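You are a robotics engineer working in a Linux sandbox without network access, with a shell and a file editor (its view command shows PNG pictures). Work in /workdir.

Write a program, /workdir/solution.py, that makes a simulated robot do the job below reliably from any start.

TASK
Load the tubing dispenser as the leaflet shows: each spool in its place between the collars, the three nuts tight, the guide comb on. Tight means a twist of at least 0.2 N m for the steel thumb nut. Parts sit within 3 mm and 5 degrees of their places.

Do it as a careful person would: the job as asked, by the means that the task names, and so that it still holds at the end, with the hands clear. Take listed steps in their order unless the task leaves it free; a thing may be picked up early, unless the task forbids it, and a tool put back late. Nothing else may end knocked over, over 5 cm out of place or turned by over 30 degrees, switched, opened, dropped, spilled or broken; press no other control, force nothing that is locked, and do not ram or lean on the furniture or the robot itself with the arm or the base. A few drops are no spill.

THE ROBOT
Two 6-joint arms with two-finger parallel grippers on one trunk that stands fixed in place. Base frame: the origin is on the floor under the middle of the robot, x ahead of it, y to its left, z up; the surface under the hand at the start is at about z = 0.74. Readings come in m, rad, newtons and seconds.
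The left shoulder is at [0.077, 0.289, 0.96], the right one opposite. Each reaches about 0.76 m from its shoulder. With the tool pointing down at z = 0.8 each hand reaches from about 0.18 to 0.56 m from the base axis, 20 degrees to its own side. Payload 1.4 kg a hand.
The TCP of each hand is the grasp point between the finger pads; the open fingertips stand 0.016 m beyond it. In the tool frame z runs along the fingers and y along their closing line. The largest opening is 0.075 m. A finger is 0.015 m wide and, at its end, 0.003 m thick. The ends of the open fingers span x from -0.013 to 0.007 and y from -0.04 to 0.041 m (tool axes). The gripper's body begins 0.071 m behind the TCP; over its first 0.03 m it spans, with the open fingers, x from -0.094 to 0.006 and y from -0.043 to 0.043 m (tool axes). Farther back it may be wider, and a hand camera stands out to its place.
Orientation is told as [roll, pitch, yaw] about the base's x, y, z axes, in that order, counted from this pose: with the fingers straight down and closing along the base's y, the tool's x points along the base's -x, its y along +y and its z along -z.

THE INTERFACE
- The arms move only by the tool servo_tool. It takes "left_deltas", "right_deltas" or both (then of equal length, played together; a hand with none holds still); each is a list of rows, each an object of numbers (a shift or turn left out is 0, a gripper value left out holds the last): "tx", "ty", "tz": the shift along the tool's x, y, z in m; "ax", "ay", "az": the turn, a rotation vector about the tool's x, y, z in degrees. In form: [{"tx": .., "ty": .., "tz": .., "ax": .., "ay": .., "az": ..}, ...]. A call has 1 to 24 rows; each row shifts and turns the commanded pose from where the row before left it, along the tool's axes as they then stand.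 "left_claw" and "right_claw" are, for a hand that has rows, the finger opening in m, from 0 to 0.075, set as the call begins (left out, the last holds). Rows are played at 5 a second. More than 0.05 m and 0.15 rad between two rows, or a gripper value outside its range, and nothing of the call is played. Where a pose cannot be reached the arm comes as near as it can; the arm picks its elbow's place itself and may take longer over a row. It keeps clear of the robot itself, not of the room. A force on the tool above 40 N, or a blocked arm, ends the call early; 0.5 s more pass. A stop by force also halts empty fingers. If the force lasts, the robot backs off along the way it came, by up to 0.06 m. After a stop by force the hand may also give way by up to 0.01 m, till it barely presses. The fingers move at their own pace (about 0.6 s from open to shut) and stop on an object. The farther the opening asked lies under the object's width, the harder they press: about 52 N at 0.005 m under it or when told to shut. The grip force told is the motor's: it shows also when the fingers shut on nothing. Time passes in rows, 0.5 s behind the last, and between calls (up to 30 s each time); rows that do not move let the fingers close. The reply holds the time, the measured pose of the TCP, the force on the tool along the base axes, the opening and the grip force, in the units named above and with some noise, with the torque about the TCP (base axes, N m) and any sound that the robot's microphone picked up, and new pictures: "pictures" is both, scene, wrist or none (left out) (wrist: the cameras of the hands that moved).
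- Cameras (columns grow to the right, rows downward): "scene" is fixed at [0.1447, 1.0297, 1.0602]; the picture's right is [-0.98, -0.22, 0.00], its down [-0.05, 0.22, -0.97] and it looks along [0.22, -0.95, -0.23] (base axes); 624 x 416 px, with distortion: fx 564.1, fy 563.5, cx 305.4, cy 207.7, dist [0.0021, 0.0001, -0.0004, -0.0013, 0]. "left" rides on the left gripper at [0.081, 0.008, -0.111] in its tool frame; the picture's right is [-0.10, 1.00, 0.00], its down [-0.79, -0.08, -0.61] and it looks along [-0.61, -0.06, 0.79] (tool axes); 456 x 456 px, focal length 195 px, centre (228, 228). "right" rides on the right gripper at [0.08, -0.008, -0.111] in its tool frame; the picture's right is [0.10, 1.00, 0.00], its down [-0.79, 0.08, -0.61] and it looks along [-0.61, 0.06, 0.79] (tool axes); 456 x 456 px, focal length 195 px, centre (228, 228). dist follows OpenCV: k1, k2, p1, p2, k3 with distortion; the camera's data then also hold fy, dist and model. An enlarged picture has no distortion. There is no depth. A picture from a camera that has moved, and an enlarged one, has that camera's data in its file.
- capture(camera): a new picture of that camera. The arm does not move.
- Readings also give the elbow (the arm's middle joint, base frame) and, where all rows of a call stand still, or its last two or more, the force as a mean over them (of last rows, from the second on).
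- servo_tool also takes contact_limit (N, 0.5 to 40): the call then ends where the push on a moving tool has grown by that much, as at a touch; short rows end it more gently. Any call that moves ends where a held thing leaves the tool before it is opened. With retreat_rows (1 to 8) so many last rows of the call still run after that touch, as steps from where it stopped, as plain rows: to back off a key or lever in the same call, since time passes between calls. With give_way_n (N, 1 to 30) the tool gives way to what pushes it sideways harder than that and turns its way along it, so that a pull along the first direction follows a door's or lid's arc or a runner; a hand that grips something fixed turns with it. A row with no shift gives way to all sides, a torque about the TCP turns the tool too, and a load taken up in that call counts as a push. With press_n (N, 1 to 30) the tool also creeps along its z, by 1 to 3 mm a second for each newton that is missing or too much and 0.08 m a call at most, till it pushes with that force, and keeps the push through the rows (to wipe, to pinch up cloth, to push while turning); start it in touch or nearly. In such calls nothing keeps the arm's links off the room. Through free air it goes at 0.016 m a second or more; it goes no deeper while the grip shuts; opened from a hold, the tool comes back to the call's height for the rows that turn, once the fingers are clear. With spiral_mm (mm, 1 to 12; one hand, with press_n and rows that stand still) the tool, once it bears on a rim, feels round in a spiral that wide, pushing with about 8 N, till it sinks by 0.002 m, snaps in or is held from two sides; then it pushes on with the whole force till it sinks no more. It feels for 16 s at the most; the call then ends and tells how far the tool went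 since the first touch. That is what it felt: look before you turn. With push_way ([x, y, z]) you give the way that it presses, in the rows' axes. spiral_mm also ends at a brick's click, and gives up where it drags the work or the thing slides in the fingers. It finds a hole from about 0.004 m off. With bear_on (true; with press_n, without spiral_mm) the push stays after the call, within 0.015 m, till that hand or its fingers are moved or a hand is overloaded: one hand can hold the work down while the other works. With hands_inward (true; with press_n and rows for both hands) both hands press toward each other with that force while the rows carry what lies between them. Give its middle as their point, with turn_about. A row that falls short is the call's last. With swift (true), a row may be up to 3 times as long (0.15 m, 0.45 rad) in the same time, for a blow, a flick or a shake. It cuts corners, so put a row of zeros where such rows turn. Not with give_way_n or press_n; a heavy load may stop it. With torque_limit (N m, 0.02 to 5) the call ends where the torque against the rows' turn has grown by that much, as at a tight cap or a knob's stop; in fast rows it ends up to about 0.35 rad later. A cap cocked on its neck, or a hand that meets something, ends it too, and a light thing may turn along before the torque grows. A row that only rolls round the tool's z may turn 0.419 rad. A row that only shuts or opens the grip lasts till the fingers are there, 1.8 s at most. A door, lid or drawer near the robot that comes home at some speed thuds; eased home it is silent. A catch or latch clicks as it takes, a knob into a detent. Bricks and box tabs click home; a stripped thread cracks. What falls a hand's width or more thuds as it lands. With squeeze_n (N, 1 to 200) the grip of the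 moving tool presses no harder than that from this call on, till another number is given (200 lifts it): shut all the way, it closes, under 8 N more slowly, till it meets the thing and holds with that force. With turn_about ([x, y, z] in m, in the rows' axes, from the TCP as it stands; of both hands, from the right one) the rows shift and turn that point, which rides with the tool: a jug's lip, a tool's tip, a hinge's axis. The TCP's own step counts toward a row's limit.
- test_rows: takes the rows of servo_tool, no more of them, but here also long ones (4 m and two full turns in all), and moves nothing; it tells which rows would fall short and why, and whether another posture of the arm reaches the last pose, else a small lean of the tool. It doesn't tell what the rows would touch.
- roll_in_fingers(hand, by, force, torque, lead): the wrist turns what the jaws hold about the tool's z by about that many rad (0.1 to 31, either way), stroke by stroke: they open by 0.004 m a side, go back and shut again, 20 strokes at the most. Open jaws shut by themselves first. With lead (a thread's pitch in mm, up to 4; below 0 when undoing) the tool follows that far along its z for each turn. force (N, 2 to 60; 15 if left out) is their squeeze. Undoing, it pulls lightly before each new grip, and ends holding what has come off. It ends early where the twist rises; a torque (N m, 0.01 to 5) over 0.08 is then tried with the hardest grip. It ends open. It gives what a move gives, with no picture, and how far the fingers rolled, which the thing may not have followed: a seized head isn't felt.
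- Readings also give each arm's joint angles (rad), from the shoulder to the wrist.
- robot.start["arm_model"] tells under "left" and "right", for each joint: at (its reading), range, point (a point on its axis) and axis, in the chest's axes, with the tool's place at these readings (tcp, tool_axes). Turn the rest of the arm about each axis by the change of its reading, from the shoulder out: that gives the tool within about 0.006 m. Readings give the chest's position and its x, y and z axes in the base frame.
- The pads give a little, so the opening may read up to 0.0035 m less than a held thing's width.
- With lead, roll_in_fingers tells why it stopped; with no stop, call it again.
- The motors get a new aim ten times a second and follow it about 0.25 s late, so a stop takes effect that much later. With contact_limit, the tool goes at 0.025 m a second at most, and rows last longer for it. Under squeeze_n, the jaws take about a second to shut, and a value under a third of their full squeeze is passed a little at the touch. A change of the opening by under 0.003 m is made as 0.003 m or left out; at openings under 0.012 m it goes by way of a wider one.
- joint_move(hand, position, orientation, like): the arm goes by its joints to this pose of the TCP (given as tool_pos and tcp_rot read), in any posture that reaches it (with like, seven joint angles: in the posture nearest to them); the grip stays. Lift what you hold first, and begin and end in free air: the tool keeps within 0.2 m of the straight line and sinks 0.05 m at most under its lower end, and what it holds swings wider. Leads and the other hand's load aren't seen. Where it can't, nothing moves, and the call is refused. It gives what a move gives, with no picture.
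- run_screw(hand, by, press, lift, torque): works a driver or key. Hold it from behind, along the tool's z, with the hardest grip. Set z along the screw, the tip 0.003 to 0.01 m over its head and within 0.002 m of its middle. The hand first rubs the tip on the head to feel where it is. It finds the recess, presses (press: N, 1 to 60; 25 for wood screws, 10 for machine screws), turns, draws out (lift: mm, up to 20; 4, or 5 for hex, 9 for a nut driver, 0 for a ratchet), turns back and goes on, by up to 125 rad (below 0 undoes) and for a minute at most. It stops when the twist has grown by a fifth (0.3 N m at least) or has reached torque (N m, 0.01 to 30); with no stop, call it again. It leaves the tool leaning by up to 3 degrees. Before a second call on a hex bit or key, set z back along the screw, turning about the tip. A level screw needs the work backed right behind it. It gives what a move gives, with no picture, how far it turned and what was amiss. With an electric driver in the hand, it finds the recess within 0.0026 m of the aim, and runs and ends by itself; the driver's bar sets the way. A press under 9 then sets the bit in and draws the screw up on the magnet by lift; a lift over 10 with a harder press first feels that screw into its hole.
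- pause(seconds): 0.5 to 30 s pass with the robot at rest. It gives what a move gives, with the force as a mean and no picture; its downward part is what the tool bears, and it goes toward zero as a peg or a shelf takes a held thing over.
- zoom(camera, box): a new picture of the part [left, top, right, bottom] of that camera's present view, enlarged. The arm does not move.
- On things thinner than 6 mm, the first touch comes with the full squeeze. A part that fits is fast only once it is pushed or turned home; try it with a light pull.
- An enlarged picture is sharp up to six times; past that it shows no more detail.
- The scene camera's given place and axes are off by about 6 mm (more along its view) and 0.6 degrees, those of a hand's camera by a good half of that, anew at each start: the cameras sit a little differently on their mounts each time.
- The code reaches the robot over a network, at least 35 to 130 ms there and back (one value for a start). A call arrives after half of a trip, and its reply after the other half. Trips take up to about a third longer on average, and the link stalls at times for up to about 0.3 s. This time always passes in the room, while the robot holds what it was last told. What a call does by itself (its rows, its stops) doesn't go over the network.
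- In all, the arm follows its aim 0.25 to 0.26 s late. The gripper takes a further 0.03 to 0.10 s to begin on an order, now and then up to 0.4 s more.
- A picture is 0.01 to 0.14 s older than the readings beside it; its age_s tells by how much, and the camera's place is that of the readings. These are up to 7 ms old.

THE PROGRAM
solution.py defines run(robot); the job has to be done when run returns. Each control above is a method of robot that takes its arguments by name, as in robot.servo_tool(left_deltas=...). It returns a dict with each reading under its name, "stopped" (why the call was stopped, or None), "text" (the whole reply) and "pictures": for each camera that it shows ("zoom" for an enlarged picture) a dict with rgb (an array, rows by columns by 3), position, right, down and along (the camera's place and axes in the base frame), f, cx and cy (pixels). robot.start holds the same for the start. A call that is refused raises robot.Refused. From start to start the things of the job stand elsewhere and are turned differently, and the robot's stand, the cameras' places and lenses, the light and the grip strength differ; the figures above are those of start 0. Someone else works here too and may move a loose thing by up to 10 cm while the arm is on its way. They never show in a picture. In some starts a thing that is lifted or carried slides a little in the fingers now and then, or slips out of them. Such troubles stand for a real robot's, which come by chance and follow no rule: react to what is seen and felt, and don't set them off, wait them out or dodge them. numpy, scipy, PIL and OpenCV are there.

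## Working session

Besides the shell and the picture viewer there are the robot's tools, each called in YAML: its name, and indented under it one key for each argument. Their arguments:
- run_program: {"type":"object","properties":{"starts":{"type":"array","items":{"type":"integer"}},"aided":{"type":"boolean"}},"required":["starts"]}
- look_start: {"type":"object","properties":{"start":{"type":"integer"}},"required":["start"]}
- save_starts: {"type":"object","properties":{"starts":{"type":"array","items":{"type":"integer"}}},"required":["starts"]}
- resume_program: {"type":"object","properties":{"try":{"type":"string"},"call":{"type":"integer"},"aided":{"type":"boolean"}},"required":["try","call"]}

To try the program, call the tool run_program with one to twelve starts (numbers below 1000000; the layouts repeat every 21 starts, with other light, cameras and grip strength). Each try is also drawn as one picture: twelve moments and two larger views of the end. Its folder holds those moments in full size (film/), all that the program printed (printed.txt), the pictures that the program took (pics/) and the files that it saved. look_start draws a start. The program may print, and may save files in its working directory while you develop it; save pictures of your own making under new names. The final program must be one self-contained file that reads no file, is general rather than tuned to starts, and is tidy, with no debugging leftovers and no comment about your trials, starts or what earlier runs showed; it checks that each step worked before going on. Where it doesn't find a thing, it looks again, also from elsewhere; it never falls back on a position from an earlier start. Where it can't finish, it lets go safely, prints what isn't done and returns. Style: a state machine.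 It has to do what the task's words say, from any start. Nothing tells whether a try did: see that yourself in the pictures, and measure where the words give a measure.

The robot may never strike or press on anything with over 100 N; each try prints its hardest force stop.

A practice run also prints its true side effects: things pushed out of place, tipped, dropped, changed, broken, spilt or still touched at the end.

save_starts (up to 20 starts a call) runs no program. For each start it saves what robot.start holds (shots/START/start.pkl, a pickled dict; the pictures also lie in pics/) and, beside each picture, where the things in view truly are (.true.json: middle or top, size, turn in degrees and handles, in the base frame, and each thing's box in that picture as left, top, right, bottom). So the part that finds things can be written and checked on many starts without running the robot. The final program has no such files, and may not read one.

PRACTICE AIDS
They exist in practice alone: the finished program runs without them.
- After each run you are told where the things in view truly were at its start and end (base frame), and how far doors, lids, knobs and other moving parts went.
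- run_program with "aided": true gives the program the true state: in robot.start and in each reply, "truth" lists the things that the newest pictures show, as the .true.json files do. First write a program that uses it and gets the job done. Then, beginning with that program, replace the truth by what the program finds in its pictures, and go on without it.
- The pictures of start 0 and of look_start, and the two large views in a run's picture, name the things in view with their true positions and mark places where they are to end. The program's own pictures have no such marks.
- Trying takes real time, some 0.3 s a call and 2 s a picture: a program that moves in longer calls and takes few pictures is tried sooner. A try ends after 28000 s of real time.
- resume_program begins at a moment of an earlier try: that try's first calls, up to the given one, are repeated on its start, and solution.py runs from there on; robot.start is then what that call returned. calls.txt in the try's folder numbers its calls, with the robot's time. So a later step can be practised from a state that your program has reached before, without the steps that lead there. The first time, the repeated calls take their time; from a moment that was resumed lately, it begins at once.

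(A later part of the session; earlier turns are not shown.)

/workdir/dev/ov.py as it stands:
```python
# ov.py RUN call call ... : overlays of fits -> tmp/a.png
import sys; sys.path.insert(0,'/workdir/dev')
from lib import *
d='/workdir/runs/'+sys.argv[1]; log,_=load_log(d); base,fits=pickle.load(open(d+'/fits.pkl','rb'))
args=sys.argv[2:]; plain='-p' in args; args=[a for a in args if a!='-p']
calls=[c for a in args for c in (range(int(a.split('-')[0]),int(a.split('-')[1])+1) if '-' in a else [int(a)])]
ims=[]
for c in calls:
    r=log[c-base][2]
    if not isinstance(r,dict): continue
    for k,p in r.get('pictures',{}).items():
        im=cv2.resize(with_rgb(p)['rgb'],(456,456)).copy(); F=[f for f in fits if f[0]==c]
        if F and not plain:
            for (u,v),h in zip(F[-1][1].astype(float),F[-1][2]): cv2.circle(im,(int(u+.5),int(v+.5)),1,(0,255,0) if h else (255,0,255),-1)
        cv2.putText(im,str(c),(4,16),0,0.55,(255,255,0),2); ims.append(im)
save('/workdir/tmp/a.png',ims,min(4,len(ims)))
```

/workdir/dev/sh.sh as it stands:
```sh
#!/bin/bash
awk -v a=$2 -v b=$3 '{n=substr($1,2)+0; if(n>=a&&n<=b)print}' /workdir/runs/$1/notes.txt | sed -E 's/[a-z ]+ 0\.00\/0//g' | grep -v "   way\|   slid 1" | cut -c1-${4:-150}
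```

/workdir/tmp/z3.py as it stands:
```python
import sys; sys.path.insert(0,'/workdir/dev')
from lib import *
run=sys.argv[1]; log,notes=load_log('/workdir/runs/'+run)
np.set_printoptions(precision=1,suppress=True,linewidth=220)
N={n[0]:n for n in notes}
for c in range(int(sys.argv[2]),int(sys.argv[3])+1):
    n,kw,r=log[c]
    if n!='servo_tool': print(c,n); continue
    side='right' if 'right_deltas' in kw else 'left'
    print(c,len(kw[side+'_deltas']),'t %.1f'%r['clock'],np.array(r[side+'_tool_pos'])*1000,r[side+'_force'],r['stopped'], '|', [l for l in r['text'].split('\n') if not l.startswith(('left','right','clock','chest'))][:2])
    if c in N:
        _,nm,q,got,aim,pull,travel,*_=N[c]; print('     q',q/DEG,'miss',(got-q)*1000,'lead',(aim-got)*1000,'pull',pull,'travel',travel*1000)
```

```bash
cd /workdir && cat src/h_job.py
```

```text
# ---------------------------------------------------------------- the state machine

IN_HAND = np.array([0.7 * MM, 0.3 * MM, 0.7 * MM, 0.5 * DEG, 1.5 * DEG, 0.7 * DEG])
SLID = np.array([1 * MM, 0.1 * MM, 1 * MM, 0.2 * DEG, 2 * DEG, 0.2 * DEG])
SEATED = np.array([0.4 * MM, 0.4 * MM, 0.7 * MM, 0.3 * DEG, 0.3 * DEG, 0.3 * DEG])
NUDGED = np.array([1 * MM, 1 * MM, 0, 0, 0, 0.4 * DEG])
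RINGS = {kind for kind, _, _ in LAYERS}
HOLES = {"bar": (RODS[0], RODS[-1]), "comb": PIN_YS}
PITCH, ENOUGH_TWIST, AIMED_TWIST = 1.25 * MM, 0.32, 0.4
MOST_TROUBLES = 12


class Job:
    """Each state is a method that gives the next state."""

    def __init__(self, robot):
        self.robot, self.bench = robot, Bench(robot)
        self.planner = Planner(self.bench)
        self.placed, self.tight, self.plan = [], [], None
        self.troubles, self.tries, self.twist = 0, 0, 0.0
        self.state = self.survey

    def run(self):
        while self.state is not None:
            self.state = self.step()

    def step(self):
        try:
            return self.state()
        except (Trouble, self.robot.Refused) as trouble:
            print(f"Step {len(self.placed) + 1}: {trouble}.")
            self.troubles += 1
            return self.recover if self.troubles <= MOST_TROUBLES else self.give_up

    def seat(self, part=None):
        """The place of a part: that of the next step, unless the part is on already."""
        return self.bench.base.world() @ frame(STEPS[self.placed.index(part) if part in self.placed else len(self.placed)][2])

    def candidates(self):
        """The parts at hand for the leaflet's next step; for want of the right spool, those of unknown colour."""
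        kind, colour, _ = STEPS[len(self.placed)]
        loose = [part for part in self.bench.known() if part.kind == kind and part not in self.placed]
        return [part for part in loose if part.colour == colour] or [part for part in loose if part.colour is None]

    def names(self):
        """What the parts are called that are still to go on."""
        return [" ".join(filter(None, (colour, kind))) for kind, colour, _ in STEPS[len(self.placed):]]

    def slack_nuts(self):
        return [part for part in self.placed if part.kind == "nut" and part not in self.tight]

    def survey(self):
        """Both arms look over the table, and learn their errors by it."""
        for arm, number in itertools.product(self.bench.arms, FIRST_ROUND):
            if self.bench.go_to(arm, self.bench.lookout(arm, number)):
                self.bench.discover(arm.look())
        return self.search

    def search(self):
        """Looks for what is missing: round the place where the last part was, then from the lookouts."""
        bench, outlooks = self.bench, []
        if self.plan is not None and bench.missing():
            place = np.array([*self.plan.part.place()[:2], TABLE])
            outlooks = [(self.plan.arm, hand) for hand in bench.outlooks(self.plan.arm, place)]
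        outlooks += [(arm, bench.lookout(arm, number)) for numbers in (SECOND_ROUND, FIRST_ROUND)
                     for arm in bench.arms for number in numbers]
        for arm, hand in outlooks:
            if bench.missing() and bench.go_to(arm, hand):
                bench.discover(arm.look())
        if bench.missing():
            bench.misleading.clear()
        if not bench.base.known:
            raise Trouble("the base is not to be found")
        return self.carry if self.plan and self.plan.arm.load() else self.choose

    def recover(self):
        """Frees the hand after a trouble, and decides how to go on."""
        if self.plan is None:
            self.forget(self.candidates())
            return self.search
        arm, part = self.plan.arm, self.plan.part
        self.planner.failed.append(self.plan)
        offset = part.place() - self.seat(part)[:3, 3]
        at_seat = arm.load() and self.bench.base.known and length(offset[:2]) < 0.012
        if arm.load() and self.holds():
            if at_seat and offset[2] < self.planner.entry(self.seat()) - self.gate_depth():
                return self.release
            arm.move(lifted(arm.hand(), 0.015))
            near_source = gap(part.world(), self.plan.source.pose)[0] < 0.07
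            return self.put_back if near_source or self.troubles > 1 else self.search
        if at_seat:
            return self.release
        if part.known and part not in self.placed:
            part.settle(part.world())
            self.forget([part])
        arm.grip(self.plan.grasp.opening, squeeze_n=200)
        if self.bench.clearance(arm, arm.hand(), arm.opening) < 0.012 or arm.hand()[2, 3] < TABLE + 0.04:
            arm.move(lifted(arm.hand(), 0.03))
        return self.search

    def forget(self, parts):
        """Has these parts sought anew. After more than one trouble, other places than the first one's come first."""
        if self.troubles > 1 and parts:
            self.bench.misleading.append((parts[0].kind, parts[0].world()))
        for part in parts:
            part.known = False

    def holds(self):
        """Whether the fingers stand at the part's width."""
        return -5 * MM < self.plan.arm.opening - self.plan.grasp.width < 2 * MM

    def choose(self):
        if len(self.placed) == len(STEPS):
            return self.finish
        if len(self.placed) == len(STEPS) - 1 and self.slack_nuts():
            return self.reach_nut
        if not self.candidates() and self.plan and self.plan.released and self.plan.part not in self.placed:
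            self.assume_seated()
            return self.check
        if not self.candidates():
            for part in self.bench.parts:
                part.colour = None
            raise Trouble(f"no {self.names()[0]} is to be found")
        goals = self.planner.stations(self.candidates()[0], self.seat())
        self.plan = self.planner.direct(self.candidates(), goals)
        if goals and (self.plan is None or self.plan.merit < FAIR_MERIT):
            part = self.plan.part if self.plan else self.candidates()[0]
            self.bench.map_table(part)
            self.plan = best([self.plan, self.planner.relay(part, goals)])
            if self.plan is None and part.kind == "bar":
                self.plan = self.planner.tow(part)
        if self.plan is None:
            raise Trouble(f"the {self.names()[0]} or its place is out of reach")
        return self.approach

    def approach(self):
        """Brings the fingers to the part, with a look from high and one from low above it.
        Where the robot's platform hides it from there, it is measured from an outlook."""
        bench, arm, part, grasp = self.bench, self.plan.arm, self.plan.part, self.plan.grasp
        part.pose = spun(part.pose, yaw_of(self.plan.source.pose) - yaw_of(part.world()))
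        high, in_sight = min(part.shape.height + 0.012, 0.045), arm.sees(part.world() @ grasp.hand, part.skin())
        arm.grip(grasp.opening)
        if not any(bench.go_to(arm, hand) for hand in
                   ([lifted(part.world() @ grasp.hand, high)] if in_sight else bench.outlooks(arm, part.place()))):
            raise Trouble(f"there is no clear way to the {part.kind}")
        part.doubt(RESTING * (1, 1, 0, 0, 0, 0.5 * (not part.shape.round)))
        part.colour = None
        if not bench.confirm(arm, part, around=0.06):
            raise Trouble(f"the {part.kind} is not where it was")
        if part not in self.candidates():
            return self.choose
        if not in_sight:
            bench.travel(arm, lifted(part.world() @ grasp.hand, high))
            bench.observe(arm.look())
        arm.move(lifted(part.world() @ grasp.hand, 0.014), shift=0.012)
        if in_sight and not bench.confirm(arm, part, around=0.015):
            raise Trouble(f"the {part.kind} is not under the fingers")
        if part.colour != STEPS[len(self.placed)][1]:
            raise Trouble("the spool's colour is not to be made out")
        arm.land(part.world() @ grasp.hand, [GRIP_POINT], 2.2 * MM if grasp.width else 1.2 * MM)
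        return self.tow if self.plan.aim == "tow" else self.pick

    def tow(self):
        """Draws the bar nearer by the corner of the shut fingers, which sits in a hole of it."""
        arm, bar, plan = self.plan.arm, self.plan.part, self.plan
        corner = transform(plan.grasp.hand, FINGER_CORNER)
        shift = transform(plan.goal.pose, corner) - transform(bar.world(), corner)
        pressed = lifted(arm.hand(), -0.014)
        arm.sink(0.014)
        REC.note("   hooked", (transform(inverse(bar.world()) @ arm.hand(), FINGER_CORNER) - corner) / MM)
        arm.follow([shifted(pressed, part * shift) for part in paces(pressed, shifted(pressed, shift), 0.005)])
        REC.note("   towed", (transform(inverse(plan.goal.pose) @ arm.hand(), FINGER_CORNER) - corner) / MM)
        bar.settle(plan.goal.pose, RESTING * (2, 2, 1, 1, 1, 3))
        arm.move(lifted(arm.hand(), HOVER), shift=0.012)
        if not self.bench.confirm(arm, bar, around=0.04):
            raise Trouble("the bar is not where it was drawn to")
        self.troubles += 1
        return self.choose if self.troubles <= MOST_TROUBLES else self.give_up

    def pick(self):
        arm, part, grasp = self.plan.arm, self.plan.part, self.plan.grasp
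        arm.grip(0)
        if not self.holds():
            raise Trouble(f"the fingers did not get the {part.kind}")
        hand = arm.hand()
        aside = (hand[:3, 3] - transform(part.world(), grasp.hand[:3, 3])) @ hand[:3, 1]
        off_platform = np.array([1.5 * max(PLATFORM_FRONT * MM + 0.01 - part.skin()[:, 0].min(), 0), 0, 0])
        self.plan.source.pose = shifted(part.world(), off_platform)
        part.settle(shifted(part.world(), aside * hand[:3, 1]), IN_HAND, arm)
        arm.move(shifted(hand, HOVER * UP + off_platform), shift=0.012)
        if arm.sees(arm.hand(), part.skin()):
            self.find_in_hand()
        if gap(self.held().hand, grasp.hand)[0] > 0.012:
            raise Trouble(f"the {part.kind} has slid too far in the fingers")
        return self.carry if self.plan.aim == "seat" else self.set_aside

    def find_in_hand(self, also=()):
        """Measures how the part sits in the fingers, in which it may have slid."""
        arm, part = self.plan.arm, self.plan.part
        before = part.pose
        part.doubt(SLID)
        if self.holds() and self.bench.confirm(arm, part, 0.014, also, SURE_SCORE):
            REC.note("   slid", 1, np.array(gap(before, part.pose)) / (MM, DEG))
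            return
        part.doubt(3 * SLID)
        pads, closing = transform(arm.hand(), GRIP_POINT), arm.hand()[:3, 1]
        guesses = ([lifted(part.world(), -slide * MM) for slide in range(5, 30, 5)]
                   + [shifted(part.world(), slide * MM * np.cross(closing, UP)) for slide in (-5, 5)]
                   + [turned(part.world(), closing * angle * DEG, pads) for angle in (-36, -24, -12, 12, 24, 36)])
        if not (self.holds() and self.bench.confirm(arm, part, 0.035, also, guesses=guesses)):
            raise Trouble(f"the {part.kind} is not in the hand as it was")
        REC.note("   slid", 5, np.array(gap(before, part.pose)) / (MM, DEG))

    def hand_for(self, pose):
        """The hand's pose that gives the part in it this pose."""
        return pose @ inverse(self.plan.part.world()) @ self.plan.arm.hand()

    def goal(self, height=0.0):
        """The pose that the part is to have at this height over its seat."""
        return lifted(self.seat(self.plan.part) @ self.plan.goal.turn, height)

    def holes(self, pose):
        return transform(pose, [(0, y * MM, 0) for y in HOLES.get(self.plan.part.kind, [0])])

    def height(self):
        """How far the highest hole of the part is over its seat."""
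        return self.holes(self.plan.part.world())[:, 2].max() - self.goal()[2, 3]

    def set_aside(self):
        arm, spot = self.plan.arm, self.plan.goal.pose
        self.bench.travel(arm, self.hand_for(lifted(spot, HOVER)))
        self.bench.observe(arm.look())
        self.find_in_hand()
        return self.set_down(self.hand_for(spot), spot)

    def put_back(self):
        """Takes the part back to where it came from, for a new grasp."""
        source, arm = self.plan.source, self.plan.arm
        hand = source.pose @ source.grasp.hand
        hand = lifted(hand, max(source.pose[2, 3] - transform(hand @ inverse(arm.hand()), self.plan.part.skin())[:, 2].min(), 0))
        self.bench.park(self.bench.other(arm))
        self.bench.travel(arm, lifted(hand, HOVER))
        return self.set_down(hand, source.pose)

    def set_down(self, hand, spot):
        arm, part = self.plan.arm, self.plan.part
        arm.move(lifted(hand, -2 * MM), shift=0.008)
        arm.grip(self.plan.grasp.opening)
        part.settle(standing(*part.place()[:2], spot[2, 3], yaw_of(part.world())))
        arm.move(lifted(arm.hand(), part.shape.height + 0.015), shift=0.015)
        if not self.bench.confirm(arm, part, around=0.03):
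            raise Trouble(f"the {part.kind} does not stand where it was set down")
        return self.choose

    def held(self):
        """The grasp as it has turned out."""
        return Grasp(inverse(self.plan.part.world()) @ self.plan.arm.hand(), self.plan.grasp.width)

    def off_plan(self):
        """Whether the part has slid, or the base has moved, too far for the plan to hold."""
        return any(distance > 7 * MM or angle > 7 * DEG for distance, angle
                   in (gap(self.held().hand, self.plan.grasp.hand), gap(self.seat(), self.plan.goal.place)))

    def carry(self):
        plan = self.plan
        if plan.aim == "aside":
            return self.set_aside
        if self.off_plan():
            goal = self.planner.station(plan.arm, plan.part, self.seat(), self.held())
            REC.note("   replanned", goal and goal.merit)
            if goal is None:
                raise Trouble(f"the {plan.part.kind} can't be seated as it is held")
            plan.goal, plan.grasp = goal, goal.grasp
        self.bench.park(self.bench.other(plan.arm))
        self.bench.travel(plan.arm, self.hand_for(self.goal(self.planner.rise(self.seat()))))
        self.find_base()
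        self.tries = 0
        return self.insert

    def find_base(self):
        """Measures where the base stands, which any touch may have shifted."""
        base = self.bench.base
        base.doubt(NUDGED)
        base.known = self.bench.confirm(self.plan.arm, base, least=GOOD_SCORE)
        if not base.known:
            raise Trouble("the base is not where it was")
        return True

    def again(self, state, most, complaint):
        """Gives this state for one more try, unless there have been too many."""
        self.tries += 1
        if self.tries > most:
            raise Trouble(complaint)
        return state

    def gate_depth(self):
        """How far under the tips of the rods or pins the part begins to be a close fit."""
        return (ROD_TOP - ROD_SHOULDER) * MM * (self.plan.part.kind in RINGS)

    def insert(self):
        """Lines the part's holes up just over the gate, the level of the close fit, and lowers it through.
        After a try in vain, it is measured and lined up once more from right over the gate."""
        arm, part = self.plan.arm, self.plan.part
        gate = self.planner.entry(self.seat()) - self.gate_depth()
        behind = -0.4 * MM * arm_plane(arm.bearing(part.place()))[0]
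        if self.tries:
            arm.doubt()
        for _ in range(2 if self.tries else 1):
            self.find_in_hand(self.holes(self.goal(gate - 0.02)))
            if self.off_plan():
                return self.carry
            arm.land(self.hand_for(shifted(self.goal(gate + 4 * MM), behind)),
                     transform(inverse(arm.hand()), self.holes(part.world())), 1.3 * MM if part.kind in RINGS else 0.8 * MM)
        if part.kind == "nut":
            return self.start_nut
        arm.sink(self.height() - gate + 0.011)
        REC.note("   sunk", (self.height() - gate) / MM, (self.holes(self.goal()) - self.holes(part.world()))[:, :2].ravel() / MM, arm.reply[arm.name + "_force"])
        if self.height() > gate - 5 * MM:
            arm.move(self.hand_for(self.goal(gate + 0.016)), shift=0.01)
            return self.again(self.insert, 5, f"the {part.kind} does not go on")
        arm.move(self.hand_for(self.goal(self.plan.goal.short)), shift=0.012)
        REC.note("   low", self.plan.goal.short / MM, self.height() / MM, arm.reply[arm.name + "_force"])
        return self.release

    def swing(self, first, last, height, hold, **options):
        """Takes the hand round the rod from one clockwise angle to another; hold is its pose in the nut's frame."""
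        angles = np.linspace(first, last, int(abs(last - first) / 0.13) + 2)[1:]
        self.plan.arm.follow([spun(self.goal(height), -angle) @ hold for angle in angles], **options)

    def start_nut(self):
        """Gives the nut its first turn on the thread, and tries it with two light pulls."""
        arm, part, gate = self.plan.arm, self.plan.part, self.planner.entry(self.seat())
        hold, sweep = inverse(part.world()) @ arm.hand(), self.plan.goal.sweep
        arm.sink(self.height() - gate + 5 * MM)
        REC.note("   sunk", (self.height() - gate) / MM, (self.holes(self.goal()) - self.holes(part.world()))[:, :2].ravel() / MM, arm.reply[arm.name + "_force"])
        self.swing(0, sweep, gate - 3 * MM, hold)
        before = self.height()
        for _ in range(2):
            arm.move(lifted(arm.hand(), 9 * MM), shift=0.005)
            REC.note("   pulled", (before - gate) / MM, (self.height() - before) / MM, arm.reply[arm.name + "_force"])
            if self.height() - before > 4.5 * MM:
                self.swing(sweep, 0, gate + 0.016, hold)
                return self.again(self.insert, 7, "the nut does not take the thread")
        arm.move(lifted(arm.hand(), before - self.height()))
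        self.swing(sweep, sweep / 2, before, hold, wait=3, opening=self.plan.grasp.opening)
        return self.release

    def release(self):
        arm, part = self.plan.arm, self.plan.part
        rise = self.planner.rise(self.seat()) - self.height()
        arm.grip(self.plan.grasp.opening)
        self.plan.released = True
        self.assume_seated()
        arm.move(lifted(arm.hand(), max(rise, 0)), shift=0.02)
        return self.check

    def assume_seated(self):
        part, seat = self.plan.part, self.seat()
        part.settle(lifted(seat, self.planner.entry(seat) * (part.kind == "nut")), SEATED, self.bench.base)

    def check(self):
        """Looks whether the part is in its place; if it doesn't seem so, also from elsewhere."""
        bench, arm, part = self.bench, self.plan.arm, self.plan.part
        if not (bench.confirm(arm, part, around=0.03)
                or any(bench.go_to(arm, hand) and self.find_base() and bench.confirm(arm, part, around=0.03)
                       for hand in bench.outlooks(arm, part.place()))):
            raise Trouble(f"the {part.kind} is not in its place")
        self.placed.append(part)
        self.troubles, self.planner.failed = 0, []
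        return self.choose

    def reach_nut(self):
        """Brings the hand that can turn it best over the next slack nut."""
        nut = self.slack_nuts()[0]
        station = best(self.planner.stations(nut, self.seat(nut)))
        if station is None:
            raise Trouble("no hand can turn the nut")
        self.plan, self.tries, self.twist = Plan(nut, station, station), 0, 0.0
        self.bench.park(self.bench.other(station.arm))
        station.arm.grip(station.grasp.opening)
        self.bench.travel(station.arm, spun(self.goal(HOVER), -station.sweep / 2) @ station.grasp.hand)
        return self.gauge_nut

    def gauge_nut(self):
        """Measures how high the nut stands. It is tight if it is down and has borne enough twist."""
        arm, nut = self.plan.arm, self.plan.part
        self.find_base()
        nut.doubt(np.array([0, 0, 1.5 * MM, 0, 0, 0]))
        if not self.bench.confirm(arm, nut, around=0.03):
            raise Trouble("the nut is not on its rod")
        REC.note("   gauge", self.height() / MM)
        if self.twist > ENOUGH_TWIST and self.height() < 2 * MM:
            self.tight.append(nut)
            self.troubles, self.planner.failed = 0, []
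            return self.choose
        return self.again(self.run_down, 8, "the nut does not get tight")

    def run_down(self):
        """Spins the nut toward the bar with a grip so light that it slips when the nut gets there."""
        arm, nut, grasp, sweep = self.plan.arm, self.plan.part, self.plan.grasp, self.plan.goal.sweep
        left = max(self.height() + 1.2 * MM, 0.5 * MM)
        strokes = int(np.ceil(min(left / PITCH, 3.6) * 2 * np.pi / sweep))
        self.swing(sweep / 2, 0, HOVER, grasp.hand)
        arm.land(self.goal(self.height()) @ grasp.hand, [GRIP_POINT], 2.2 * MM)
        for stroke in range(strokes):
            if stroke:
                self.swing(sweep, 0, self.height(), grasp.hand, wait=3, opening=grasp.width + 0.012)
            self.swing(0, sweep, self.height(), grasp.hand, wait=6, opening=0, squeeze_n=20)
            REC.note("   stroke", arm.twist(), transform(inverse(self.goal(self.height())), (arm.hand() @ inverse(grasp.hand))[:3, 3]) / MM)
            if not self.holds():
                raise Trouble("the fingers did not get the nut")
            nut.pose = lifted(nut.pose, -np.clip(self.height(), 0, PITCH * sweep / (2 * np.pi)))
            left -= PITCH * sweep / (2 * np.pi)
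        self.swing(sweep, sweep / 2 - 20 * DEG, self.height(), grasp.hand, wait=3, opening=grasp.opening, squeeze_n=200)
        return self.tighten if left <= 0 else self.leave_nut

    def tighten(self):
        """Turns the nut on in small steps with the full grip, till the wrist feels the twist."""
        arm, nut, grasp = self.plan.arm, self.plan.part, self.plan.grasp
        angles = self.plan.goal.sweep / 2 + np.arange(-12, 13, 3) * DEG
        self.swing(angles[0] - 8 * DEG, angles[0], 0, grasp.hand)
        REC.note("   at", transform(inverse(self.goal()), (arm.hand() @ inverse(grasp.hand))[:3, 3]) / MM)
        twists, self.twist = [0.0], 0.0
        arm.grip(0)
        for first, last in zip(angles, angles[1:]):
            if self.twist < AIMED_TWIST and self.holds():
                self.swing(first, last, 0, grasp.hand)
                twists.append(arm.twist())
                self.twist = np.mean(sorted(twists)[-2:])
        REC.note("   twists", twists[1:])
        arm.grip(grasp.opening)
        return self.leave_nut

    def leave_nut(self):
        self.plan.arm.move(spun(self.goal(HOVER), -self.plan.goal.sweep / 2) @ self.plan.grasp.hand, shift=0.012)
        return self.gauge_nut

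    def finish(self):
        for arm in self.bench.arms:
            self.bench.park(arm)
        print("The dispenser is loaded.")

    def give_up(self):
        """Sets down what is held, takes the hands away and tells what is not done."""
        with contextlib.suppress(Trouble, self.robot.Refused):
            if self.plan and self.plan.arm.load() and self.holds():
                self.put_back()
        for arm in self.bench.arms:
            with contextlib.suppress(Trouble, self.robot.Refused):
                arm.grip(min(arm.opening + 0.02, 0.075))
                self.bench.park(arm)
        print(f"Not done. Not in place: {', '.join(self.names()) or 'nothing'}. Nuts not tight: {len(RODS) - len(self.tight)}.")


def run(robot):
    Job(robot).run()
```

```bash
cd /workdir && cat src/f_bench.py src/g_plan.py
```

```text
# ---------------------------------------------------------------- the bench: seeing things and keeping clear of them

ROD_SPOOLS = ("black", "red", "blue"), ("yellow", "green", "orange")
LAYERS = [("brass collar", 12, [None] * 3), ("spool", 24, ROD_SPOOLS[0]), ("spacer", 60, [None] * 3),
          ("spool", 78, ROD_SPOOLS[1]), ("white collar", 114, [None] * 3)]
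STEPS = ([(kind, colour, np.array([0, y, z]) * MM) for kind, z, colours in LAYERS for colour, y in zip(colours, RODS)]
         + [("bar", None, np.array([0, 0, ROD_SHOULDER]) * MM)]
         + [("nut", None, np.array([0, y, ROD_SHOULDER + 12]) * MM) for y in RODS]
         + [("comb", None, np.array([PIN_X, 0, PLATE_TOP]) * MM)])
LOOKOUTS = [(0.36, 0.12, -20, 10), (0.47, 0.06, -30, 22), (0.56, 0.32, 0, 24), (0.4, 0.33, 3, 12),
            (0.27, 0.32, 0, 5), (0.26, 0.08, -40, 0), (0.6, 0.12, -20, 32), (0.64, 0.32, 0, 34)]
FIRST_ROUND, SECOND_ROUND, MAPPING_ROUND, PARKING = (0, 1, 2, 3, 4), (5, 6, 7), (5, 0, 7, 3), 4
GOOD_SCORE, CLEAR_SCORE, SURE_SCORE = 0.42, 0.5, 0.6
LINK_RADIUS, ARMS_APART, FARTHEST_THING = 0.04, 0.11, 0.72


class Bench:
    """Both arms and all things."""

    def __init__(self, robot):
        self.belief = Belief()
        self.arms = [Arm(robot, self.belief, name) for name in ("right", "left")]
        self.base = Thing(self.belief, "base", BASE)
        self.parts = [Thing(self.belief, kind, SHAPES[kind]) for kind, _, _ in STEPS]
        self.platform = Thing(self.belief, "platform", PLATFORM)
        self.bare, self.misleading = np.zeros(cells(TABLE_CELL).shape[:2], bool), []
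        for arm in self.arms:
            View(arm, robot.start["pictures"][arm.name]).fit([arm.fingers], [], [arm.fingers])

    def known(self):
        return [thing for thing in (self.base, *self.parts) if thing.known and (thing.holder is not self.base or self.base.known)]

    def missing(self):
        return [thing for thing in (self.base, *self.parts) if not thing.known]

    def obstacles(self):
        return [self.platform, *self.known()]

    def observe(self, view, *sought):
        """Corrects the belief by a view; gives the score and the number of samples of each thing in it."""
        return dict.fromkeys(sought, (0.0, 0)) | self.fit(view, [thing for thing in self.known() if view.frames(thing.skin())], sought)

    def fit(self, view, things, sought):
        """Fits things to a view, and reads the colour of the spools that show well."""
        scores = view.fit(things, self.obstacles(), sought)
        for thing, (score, count) in scores.items():
            if thing.kind == "spool" and score > GOOD_SCORE and count > 25:
                thing.colour = spool_colour(view, thing, self.obstacles()) or thing.colour
        return scores

    def rate(self, view, thing):
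        """Corrects the belief by a view; gives how well it shows a thing, or that together with what it bears."""
        group = [thing] + [part for part in self.known() if part.holder is thing]
        found = self.observe(view, *group)
        scores, counts = np.array([found[each] for each in group]).T
        return max(scores[0] * (counts[0] > 15), scores @ counts / counts.sum() if counts.sum() > 30 else 0.0)

    def confirm(self, arm, thing, around=0.0, also=(), least=CLEAR_SCORE, guesses=()):
        """Whether an enlarged picture of a thing, and of further points, shows it where it should be or at one
        of the guesses. Unless the first fit is sure, the arm's pose is doubted too, and found anew by the base
        if that bears the thing."""
        points = np.vstack([thing.skin(), *also])
        view = arm.look(np.vstack([points + around * offset for offset in (*np.eye(3)[:2], *-np.eye(3)[:2])]))
        before, poses = self.belief.snapshot(), [thing.world(), *guesses]
        fits = [(least, before), (self.rate(view, thing), self.belief.snapshot())]
        if guesses or fits[1][0] < SURE_SCORE:
            for pose in poses:
                self.belief.restore(before)
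                thing.pose = thing.pose @ inverse(thing.world()) @ pose
                arm.doubt()
                if thing.holder is not self.base or self.rate(view, self.base) > GOOD_SCORE:
                    fits.append((self.rate(view, thing) - 0.03, self.belief.snapshot()))
        score, after = max(fits, key=lambda fit: fit[0])
        REC.note("   confirm", thing.kind, np.array([fit[0] for fit in fits[1:]]) * 100)
        self.belief.restore(after)
        return score > least

    def discover(self, view):
        """Drops the loose parts that a view doesn't bear out, and takes up the missing things that it shows."""
        for thing, (score, count) in self.observe(view, *self.known()[:1]).items():
            if thing in self.parts and thing.holder is None and count > 60 and score < 0.2:
                thing.known = False
        found = [(merit + (kind == "base"), kind, pose) for kind in {thing.kind for thing in self.missing()}
                 for merit, pose in (round_candidates if SHAPES[kind].round else long_candidates)(view, kind)]
        for merit, kind, pose in sorted(found, key=lambda each: -each[0]):
            shape = SHAPES[kind]
            if shape.round:
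                on_plate = along_sight(view, pose, TABLE + PLATE_TOP * MM)
                pose = (on_plate if self.base.known and self.base.distance(on_plate[None, :3, 3]) < 2 * MM
                        else along_sight(view, pose, floor_under(view, pose, shape)))
            thing = next((thing for thing in self.missing() if thing.kind == kind), None)
            if thing and merit > 0.45 and self.may_be_at(kind, pose) and self.is_free(thing, pose):
                thing.settle(pose, RESTING * (3, 3, 1, 1, 1, 1))
                thing.colour = None
                score, count = self.fit(view, [thing], [thing])[thing]
                thing.known = (score > GOOD_SCORE and count > (25 if shape.round else 100) and self.is_free(thing, thing.world())
                               and (kind != "bar" or bar_holes_show(view, thing.world())))

    def is_free(self, thing, pose):
        """Whether no other thing takes up the core of one at this pose."""
        core = transform(lifted(pose, 0.2 * thing.shape.height), 0.6 * thing.shape.skin)
        return all(other.distance(core) > 0 for other in self.known() if other is not thing)

    def may_be_at(self, kind, pose):
        """Whether this pose is within reach, and no such thing has been sought there in vain."""
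        return (min(length(pose[:2, 3] - SHOULDER[:2] * (1, arm.side)) for arm in self.arms) < FARTHEST_THING
                and all(gap(pose, there)[0] > 0.02 for each, there in self.misleading if each == kind))

    def go_to(self, arm, hand):
        """Whether there was a way for the hand to this pose."""
        try:
            self.park(self.other(arm))
            self.travel(arm, hand)
        except NoWay:
            return False
        return True

    def map_table(self, part):
        """Finds out afresh where the table is bare, but for this part."""
        places = cells(TABLE_CELL)
        local = transform(inverse(part.world()), np.dstack([places, np.full(places.shape[:2], TABLE + 5 * MM)]))
        seen = np.min([solid.distance(local.reshape(-1, 3)) for solid in part.shape.solids], axis=0) < 0.016
        for arm, number in itertools.product(self.arms, MAPPING_ROUND):
            if self.go_to(arm, self.lookout(arm, number)):
                view = arm.look()
                self.discover(view)
                seen |= bare_table(view).ravel()
        self.bare = cv2.erode(seen.reshape(places.shape[:2]).astype(np.uint8), np.ones((5, 5))) > 0

    def is_bare(self, points):
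        index = np.round((points[:, :2] - AREA[0]) / TABLE_CELL).astype(int)
        return (index >= 0).all() and (index < self.bare.shape).all() and self.bare[tuple(index.T)].all()

    def lookout(self, arm, number):
        x, y, yaw, tilt = LOOKOUTS[number]
        return arm.gaze(np.array([x, arm.side * y, TABLE]), 0.35, arm.side * yaw * DEG, tilt * DEG)

    def outlooks(self, arm, place):
        """Poses of a hand from which it sees this place from different sides."""
        poses = []
        for turn in (0, -0.5, 0.5):
            options = [arm.gaze(place, distance, arm.bearing(place) + turn, tilt * DEG)
                       for distance in (0.22, 0.28, 0.34) for tilt in (12, 24, 36, 48, 0, -12, -24)]
            poses += [hand for hand in options if arm.solve(hand)[1] > 0.01 and abs(hand[1, 3]) < max(SHOULDER[1], abs(place[1]))
                      and arm.sees(hand, place[None] - (0.012, 0, 0)) and self.clearance(arm, hand, arm.opening) > 0.025][:1]
        return poses

    def other(self, arm):
        return self.arms[arm is self.arms[0]]

    def park(self, arm):
        if gap(arm.hand(), self.lookout(arm, PARKING))[0] > 0.03:
            self.travel(arm, self.lookout(arm, PARKING))

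    def room(self, points, ignored=(), most=0.03):
        """How far these points stay from everything; a base that is being sought counts where it last stood."""
        for thing in (self.platform, self.base, *(part for part in self.parts if part.known)):
            if thing not in ignored and thing.holder not in self.arms:
                near = points[np.linalg.norm(points[:, :2] - thing.place()[:2], axis=1) < thing.shape.reach + most]
                most = min(most, thing.distance(near)) if len(near) else most
        return most

    def clearance(self, arm, hand, opening, load=None, ignored=()):
        """How far the arm stays from everything, with the points load that it carries."""
        body = transform(hand, BODY_SKIN)
        points = np.vstack([body, transform(hand, finger_skin(opening))] + ([] if load is None else [load]))
        return min(body[:, 2].min() - TRAY_RIM, self.room(points, ignored), self.elbow_room(arm, hand),
                   self.room(skeleton(hand, arm.side), [*ignored, self.platform], 0.03 + LINK_RADIUS) - LINK_RADIUS)

    def elbow_room(self, arm, hand):
        """How far the arm stays from the other one when that is parked."""
        own, other = (np.vstack([skeleton(pose, side), transform(pose, HAND_CORE)])
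                      for pose, side in ((hand, arm.side), (self.lookout(self.other(arm), PARKING), -arm.side)))
        return np.linalg.norm(own[:, None] - other, axis=2).min() - ARMS_APART

    def way(self, arm, start, goal, opening, part=None, hold=None):
        """The stops of the shortest clear way of a hand, two at the most between its ends, or None.
        It may carry a part; hold is its pose in the frame of that. Straight over an end, or behind it along
        the fingers, the room there will do."""
        load = part and transform(inverse(hold), part.shape.skin)

        def room(hand):
            return self.clearance(arm, hand, opening, part and transform(hand, load), [part])

        def needed(hand, end, free):
            offset = hand[:3, 3] - end[:3, 3]
            return free - 2 * MM + 0.25 * min(length(offset - np.clip(offset @ out, 0, 0.06) * out) for out in (UP, -end[:3, 2]))

        @functools.cache
        def is_clear(first, last, margin):
            poses = arm.route(stops[first], stops[last])
            poses += [between(before, after, 0.5) for before, after in zip([stops[first], *poses], poses)]
            return all(hand[2, 3] > min(start[2, 3], goal[2, 3]) - 0.015
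                       and room(hand) > min(margin, *(needed(hand, end, free) for end, free in ends)) for hand in poses)

        ends = [(start, room(start)), (goal, room(goal))]
        stops = [start, goal] + [stop for hand in (start, between(start, goal, 0.5), goal) for stop in arm.above(hand)]
        apart = [[np.dot(gap(first, last), (1, 0.1)) + 0.03 for last in stops] for first in stops]
        for margin in (0.018, 0.006):
            free = [number for number in range(2, len(stops)) if room(stops[number]) > margin]
            ways = [(0, *via, 1) for count in range(3) for via in itertools.permutations(free, count)]
            for way in sorted(ways, key=lambda way: sum(apart[first][last] for first, last in zip(way, way[1:]))):
                if all(is_clear(first, last, margin) for first, last in sorted(zip(way, way[1:]), key=min)):
                    REC.note("   way", way, margin)
                    return [stops[number] for number in way]
        return None

    def travel(self, arm, goal):
        """Takes the hand and its load to goal."""
        start, part = arm.hand(), arm.load()
        stops = self.way(arm, start, goal, arm.opening, part, part and inverse(part.world()) @ start)
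        if stops is None:
            raise NoWay(f"the {arm.name} arm has no clear way")
        arm.follow(arm.route(*stops))
        if gap(arm.hand(), goal)[0] > 0.025:
            raise Trouble(f"the {arm.name} arm has not come to the end of its way")

# ---------------------------------------------------------------- choosing arm and grasp

HOVER, LEAST_SPARE, LEAST_ROOM = 0.03, 4 * MM, 1.8 * MM
FAIR_MERIT, RELAY_COST = 0.35, 0.5
SWEEP_STEP, WIDEST_SWEEP = 10 * DEG, 120 * DEG
FINGER_CORNER = np.array([5.9, 0, 15.9]) * MM


class Grasp:
    """A hand's pose in the frame of a part, the part's width between the pads, and a rating."""

    def __init__(self, hand, width, merit=0.0):
        self.hand, self.width, self.merit = hand, width, merit
        self.opening = min(width + 0.02, 0.075) if width else 0.0


def pinch(width, floor, tilt, yaw=0.0, along=0.0):
    """The grasp whose lowest corner is floor mm over the part's underside; the angles are in degrees."""
    axes, sin = hand_axes(yaw * DEG, tilt * DEG), np.sin(tilt * DEG)
    point = np.array([0, along, floor + 4 * np.cos(tilt * DEG) + max(5 * sin, -9 * sin)]) * MM
    return Grasp(frame(point - axes @ GRIP_POINT, axes), width * MM, -0.006 * abs(tilt - 25) - 0.004 * abs(along))


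GRASPS = {"bar": [pinch(26, 3.5, tilt, 90, along) for tilt in range(0, 60, 8) for along in (0, -30, 30, -58, -85)],
          "comb": [pinch(32, 16, tilt) for tilt in range(-30, 60, 5)],
          "nut": [pinch(25, 5, tilt) for tilt in range(0, 62, 5)]}
GRASPS |= {kind: [pinch(SHAPES[kind].width / MM, floor, tilt) for tilt in range(-15, 62, 5)]
           for kind, floor in (("brass collar", 4), ("spacer", 6), ("white collar", 4), ("spool", 8))}


def spun(pose, angle):
    return pose @ standing(0, 0, 0, angle)


def towed(pose, hole, shift):
    """The pose of the bar after the hole at this distance from its middle has been drawn by a small shift."""
    front, back = transform(pose, [(0, hole, 0), (0, -0.8 * hole, 0)])
    return shifted(turned(pose, UP * np.cross(front - back, shift)[2] / (1.8 * hole) ** 2, front), shift)


class Station:
    """A way for an arm to hold a part at a place: how the part is turned there, how far short of the place
    the hand must stop, and how far it can turn a nut in one stroke."""

    def __init__(self, merit, arm, grasp, place, pose, short=0.0, sweep=0.0):
        self.merit, self.arm, self.grasp, self.short, self.sweep = merit, arm, grasp, short, sweep
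        self.place, self.pose, self.turn = place, pose, inverse(place) @ pose


class Plan:
    """An arm takes a part from one station to another. Its aim is to seat the part, to set it aside or to tow it."""

    def __init__(self, part, source, goal, aim="seat"):
        self.part, self.source, self.goal, self.aim = part, source, goal, aim
        self.arm, self.grasp, self.released = source.arm, source.grasp, False
        self.merit = min(source.merit, goal.merit) + 0.2 * max(source.merit, goal.merit)


def best(options):
    return max(filter(None, options), key=lambda option: option.merit, default=None)


def ranked(options):
    return sorted(options, key=lambda option: -option.merit)


class Planner:
    def __init__(self, bench):
        self.bench, self.failed = bench, []

    def entry(self, pose):
        """How far above this pose a part meets the tips of the rods or pins; 0 away from them."""
        x, y, z = transform(inverse(self.bench.base.world()), pose[:3, 3]) / MM
        if abs(x) < 10 and min(abs(y - rod) for rod in RODS) < 10:
            return (ROD_TOP - z) * MM
        return (PIN_TOP - z) * MM if abs(x - PIN_X) < 5 and abs(y) < 5 else 0.0

    def rise(self, pose):
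        """How far a part must be lifted from this pose to be free."""
        return max(self.entry(pose) + 0.014, 0.02) if self.entry(pose) else HOVER

    def shortfall(self, arm, part, pose, grasp):
        """How far above this pose the hand must stop to stay clear; None if the part can't be let go there."""
        hand, lowest = pose @ grasp.hand, None
        for height in np.linspace(self.rise(pose), 0, int(self.rise(pose) / 0.01) + 2):
            if self.bench.clearance(arm, lifted(hand, height), grasp.opening, ignored=[part]) < LEAST_ROOM:
                break
            lowest = height
        return lowest if lowest is not None and lowest <= max(self.entry(pose) - 0.04, 0) else None

    def ease(self, arm, pose, grasp, spare=LEAST_SPARE):
        """A rating of the arm's posture over and at this pose of a part, or None if that is out of reach."""
        hands = pose @ grasp.hand, lifted(pose @ grasp.hand, self.rise(pose))
        (q, low), (_, high) = map(arm.solve, hands)
        if min(low, high) < spare or (arm.side * pose[1, 3] < -0.1 and self.bench.elbow_room(arm, hands[1]) < 0.025):
            return None
        failures = sum(plan.arm is arm and gap(plan.grasp.hand, grasp.hand)[1] < 12 * DEG for plan in self.failed)
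        return (min(low, high, 0.03) / 0.03 - 0.2 * abs(q[5]) - 0.2 * abs(q[4] - np.pi / 2)
                + grasp.merit - 0.25 * failures - 0.15 * (not arm.sees(hands[0], pose[None, :3, 3])))

    def station(self, arm, part, pose, grasp):
        """The best way to hold a part that stands like this with this grasp, or None."""
        if part.kind == "nut" and self.entry(pose):
            return self.sweep(arm, part, pose, grasp)
        facing = arm.bearing(pose[:3, 3]) - yaw_of(pose)
        alike = [spun(pose, turn) for turn in (facing + np.arange(-50, 51, 10) * DEG if part.shape.round else (0, np.pi))]
        if part.kind == "bar" and self.entry(pose):
            alike = [each @ frame(axes=rot((0, roll * DEG, 0))) for each in alike for roll in range(-12, 13, 3)]
        rated = [(merit - 8 * lean_of(each), each) for each in alike
                 for merit in [self.ease(arm, each, grasp)] if merit is not None]
        for merit, each in sorted(rated, key=lambda pair: -pair[0]):
            short = self.shortfall(arm, part, each, grasp)
            if short is not None:
                short = self.entry(pose) - 0.01 if lean_of(each) > 7 * DEG else short
                squeeze = max(0.012 - self.bench.platform.distance(transform(each @ grasp.hand, BODY_SKIN)), 0)
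                return Station(merit - 4 * short - 30 * squeeze, arm, grasp, pose, each, short)
        return None

    def sweep(self, arm, part, place, grasp):
        """The station from which the hand can turn a nut farthest clockwise in one stroke, or None.
        The wider the stroke, the more reach it must leave to spare."""
        pose = spun(place, arm.bearing(place[:3, 3]) - yaw_of(place))

        def works(angle):
            return (self.ease(arm, spun(pose, angle), grasp, max(abs(angle) / SWEEP_STEP * 3 * MM, LEAST_SPARE)) is not None
                    and self.bench.clearance(arm, spun(pose, angle) @ grasp.hand, grasp.opening, ignored=[part]) > LEAST_ROOM)

        ends = [0.0, 0.0]
        for end, step in enumerate((SWEEP_STEP, -SWEEP_STEP)):
            while abs(ends[end]) < WIDEST_SWEEP / 2 - DEG and works(ends[end] + step):
                ends[end] += step
        sweep = ends[0] - ends[1]
        if sweep < 25 * DEG or not works(0):
            return None
        merit = sweep / WIDEST_SWEEP + 0.3 * min(self.ease(arm, spun(pose, angle), grasp) for angle in (0, *ends))
        return Station(merit, arm, grasp, place, spun(pose, ends[0]), sweep=sweep)

    def stations(self, part, pose, like=None):
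        """All ways to hold a part at this pose, or those with the arm and grasp of one of the stations like."""
        holds = ([(arm, grasp) for arm in self.bench.arms for grasp in GRASPS[part.kind]] if like is None
                 else [(station.arm, station.grasp) for station in like])
        return [station for arm, grasp in holds for station in [self.station(arm, part, pose, grasp)] if station]

    def has_way(self, plan):
        """Whether the part can be carried from the one station to the other."""
        start, goal = (lifted(station.pose @ plan.grasp.hand, self.rise(station.pose)) for station in (plan.source, plan.goal))
        return self.bench.way(plan.arm, start, goal, plan.grasp.width, plan.part, plan.grasp.hand) is not None

    def direct(self, parts, goals):
        """The best plan that takes one of the parts to one of the stations goals in one grasp, or None."""
        plans = [Plan(part, source, goal) for part in parts for goal in goals
                 for source in self.stations(part, part.world(), [goal])]
        return next(filter(self.has_way, ranked(plans)[:12]), None)

    def spots(self, part):
        """Poses on the bare table at which a part can be set down, those near the robot's middle first."""
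        outline = np.vstack([part.shape.skin, circle(part.shape.width / 2 + 0.016, 0)[:, :3]])
        places = [(x, y) for x in np.arange(0.24, 0.6, 0.02) for y in np.arange(-0.3, 0.41, 0.02)]
        poses = [standing(x, y, TABLE, yaw) for x, y in sorted(places, key=lambda at: np.hypot(at[0] - 0.34, at[1] / 2))
                 for yaw in ([0] if part.shape.round else np.arange(-90, 90, 10) * DEG)]
        return [pose for pose in poses for points in [transform(pose, outline)] if self.bench.is_bare(points)
                and points[:, 0].min() > PLATFORM_FRONT * MM + 0.012 and self.bench.room(points, [part]) > 0.008]

    def relay(self, part, goals):
        """A plan that sets a part down where another grasp can take it on to one of the stations goals, or None."""
        sources = self.stations(part, part.world())
        onwards, spots = {}, self.spots(part) if sources else []
        for spot in spots[::len(spots) // 150 + 1]:
            onward = best(Plan(part, source, goal) for goal in goals for source in self.stations(part, spot, [goal]))
            plan = onward and best(Plan(part, source, goal, "aside")
                                   for source in sources for goal in self.stations(part, spot, [source]))
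            if plan:
                plan.merit = min(plan.merit, onward.merit) + 0.2 * max(plan.merit, onward.merit) - RELAY_COST
                onwards[plan] = onward
            if len(onwards) > 16:
                break
        return next((plan for plan in ranked(onwards) if self.has_way(plan) and self.has_way(onwards[plan])), None)

    def hook(self, bar, hole, shift):
        """The best station for a shut hand to set its corner in this hole of the bar and draw it by shift, or None."""
        pose, hooks = bar.world(), []
        for arm, turn, tilt in itertools.product(self.bench.arms, range(-45, 46, 15), range(25, 50, 6)):
            axes = hand_axes(arm.bearing(transform(pose, (0, hole, 0))) + turn * DEG - yaw_of(pose), tilt * DEG)
            grasp = Grasp(frame((0, hole, BAR.height + 2 * MM) - axes @ FINGER_CORNER, axes), 0.0)
            merit = self.ease(arm, pose, grasp)
            if merit is not None:
                hooks.append(Station(merit, arm, grasp, pose, pose))
        for hook in ranked(hooks):
            hands = [shifted(pose @ hook.grasp.hand, part * shift + height * UP)
                     for part in np.linspace(0, 1, 5) for height in (-4 * MM, HOVER)]
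            if all(hook.arm.solve(hand)[1] > LEAST_SPARE
                   and self.bench.clearance(hook.arm, hand, 0.0, ignored=[bar]) > 4 * MM for hand in hands):
                return hook
        return None

    def tow(self, bar):
        """A plan that draws the bar along the table to where a hand can take it, or None."""
        tows = []
        for hole, heading in itertools.product((RODS[0] * MM, RODS[-1] * MM), np.arange(105, 256, 15) * DEG):
            pose, step = bar.world(), 0.015 * arm_plane(heading)[0]
            for steps in range(1, 10):
                pose = towed(pose, hole, step)
                skin = transform(pose, BAR.skin)
                if not self.bench.is_bare(skin) or self.bench.room(skin, [bar]) < 8 * MM:
                    break
                onward = best(self.stations(bar, pose))
                tows.append(((onward.merit if onward else -2 - 5 * pose[0, 3]) - 0.03 * steps, hole, steps * step, pose))
        for merit, hole, shift, pose in sorted(tows, key=lambda each: -each[0]):
            hook = self.hook(bar, hole, shift) if length(shift) > 0.02 else None
            if hook:
                return Plan(bar, hook, Station(merit, hook.arm, hook.grasp, pose, pose), "tow")
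        return None
```

```bash
cd /workdir && dev/sh.sh 037_start99 634 660 200; python3 tmp/z3.py 037_start99 638 646; python3 dev/ov.py 037_start99 638 647
```

```text
[634]    fit base 0.92/113 | spool 0.40/132 white 0.41/32
[634] == approach 19 comb right tilt 10 merit 0.00 aside [42. -6.] lean 0 0.00
[638]    fit comb 0.68/266 | 
[638]    confirm comb [68.1]
[642]    land [0.4 0.4] high [-0.5]
[642] == pick 19
[643] PRINT Step 20: the fingers did not get the comb.
[643] == recover 19
[645] == search 19
[647]    fit base 0.90/118 | 
[647]    fit comb 0.70/313 | 
[647] == choose 19
[649]    fit base 0.92/96 | spool 0.20/69
[651]    fit base 0.90/183 | spool 0.32/135
[653]    fit  | 
[655]    fit base 0.99/36 | 
[658]    fit base 0.92/182 | white 0.41/27 white 0.31/13
[660]    fit base 0.93/176 | spool 0.35/164
638 zoom
639 20 t 1491.2 [190.6  22.4 815.7] [-0.3, -0.6, 1.2] None | []
     q [58.1 35.6 98.8 51.3 82.  53.9] miss [ 3.3 -1.   2.3 -6.2  1.6  7.9] lead [ 1.1 14.2  4.7 -5.1 -9.6 -1. ] pull [ 1.  1.  1. -1. -1.  1.] travel [   8.9  150.   462.7 -380.4 -134.3  910. ]
640 capture
641 5 t 1492.9 [191.7  20.7 788.6] [-1.2, 0.6, 0.9] None | []
     q [ 57.8  39.  100.4  46.2  82.   54. ] miss [ 3.4 -4.5  4.7 -1.4 -0.1 -1.7] lead [-7.8 17.9  2.3 -9.9 -7.9 -4.2] pull [-1.  1.  1. -1. -1. -1.] travel [ -9.1  60.4  26.6 -82.7  -1.9  -6.1]
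642 4 t 1494.3 [192.7  20.8 773.5] [-0.6, -0.7, 0.7] None | []
     q [ 57.8  40.8 101.   43.7  82.   54. ] miss [-0.7  2.7 -0.9  2.  -2.   1.1] lead [ -3.7  10.8   7.9 -13.3  -5.9   5.8] pull [-1.  1.  1. -1. -1.  1.] travel [ -2.8  36.8   5.1 -40.9   0.    1.8]
643 1 t 1495.5 [192.6  20.7 772.5] [0.0, -0.3, 1.0] None | []
644 1 t 1496.7 [193.   20.8 772.3] [-0.1, 0.9, 0.8] None | []
645 4 t 1498.1 [194.   20.7 802.2] [0.0, 0.4, -1.2] None | []
     q [57.7 37.  99.9 48.5 81.8 54.2] miss [-1.7  5.2 -5.6  3.1  0.3 -1.4] lead [ -2.7 -22.5  -5.4   6.2  -5.7  -4.5] pull [-1.  -1.  -1.   1.  -0.7 -1. ] travel [ -0.6 -69.2 -24.3  92.5   0.   -0.6]
646 21 t 1503.3 [197.6  64.6 910.7] [-0.7, -3.8, 0.1] None | []
     q [69.3 36.8 71.7 70.7 90.2  1.6] miss [-1.2 -0.  -4.5  0.9 -0.9 -0.3] lead [  5.6  14.4  -6.5 -12.2   8.9  -5.6] pull [ 1.  1. -1. -1.  1. -1.] travel [ 209.4  182.2 -486.6 -256.8  146.  -915.7]
```

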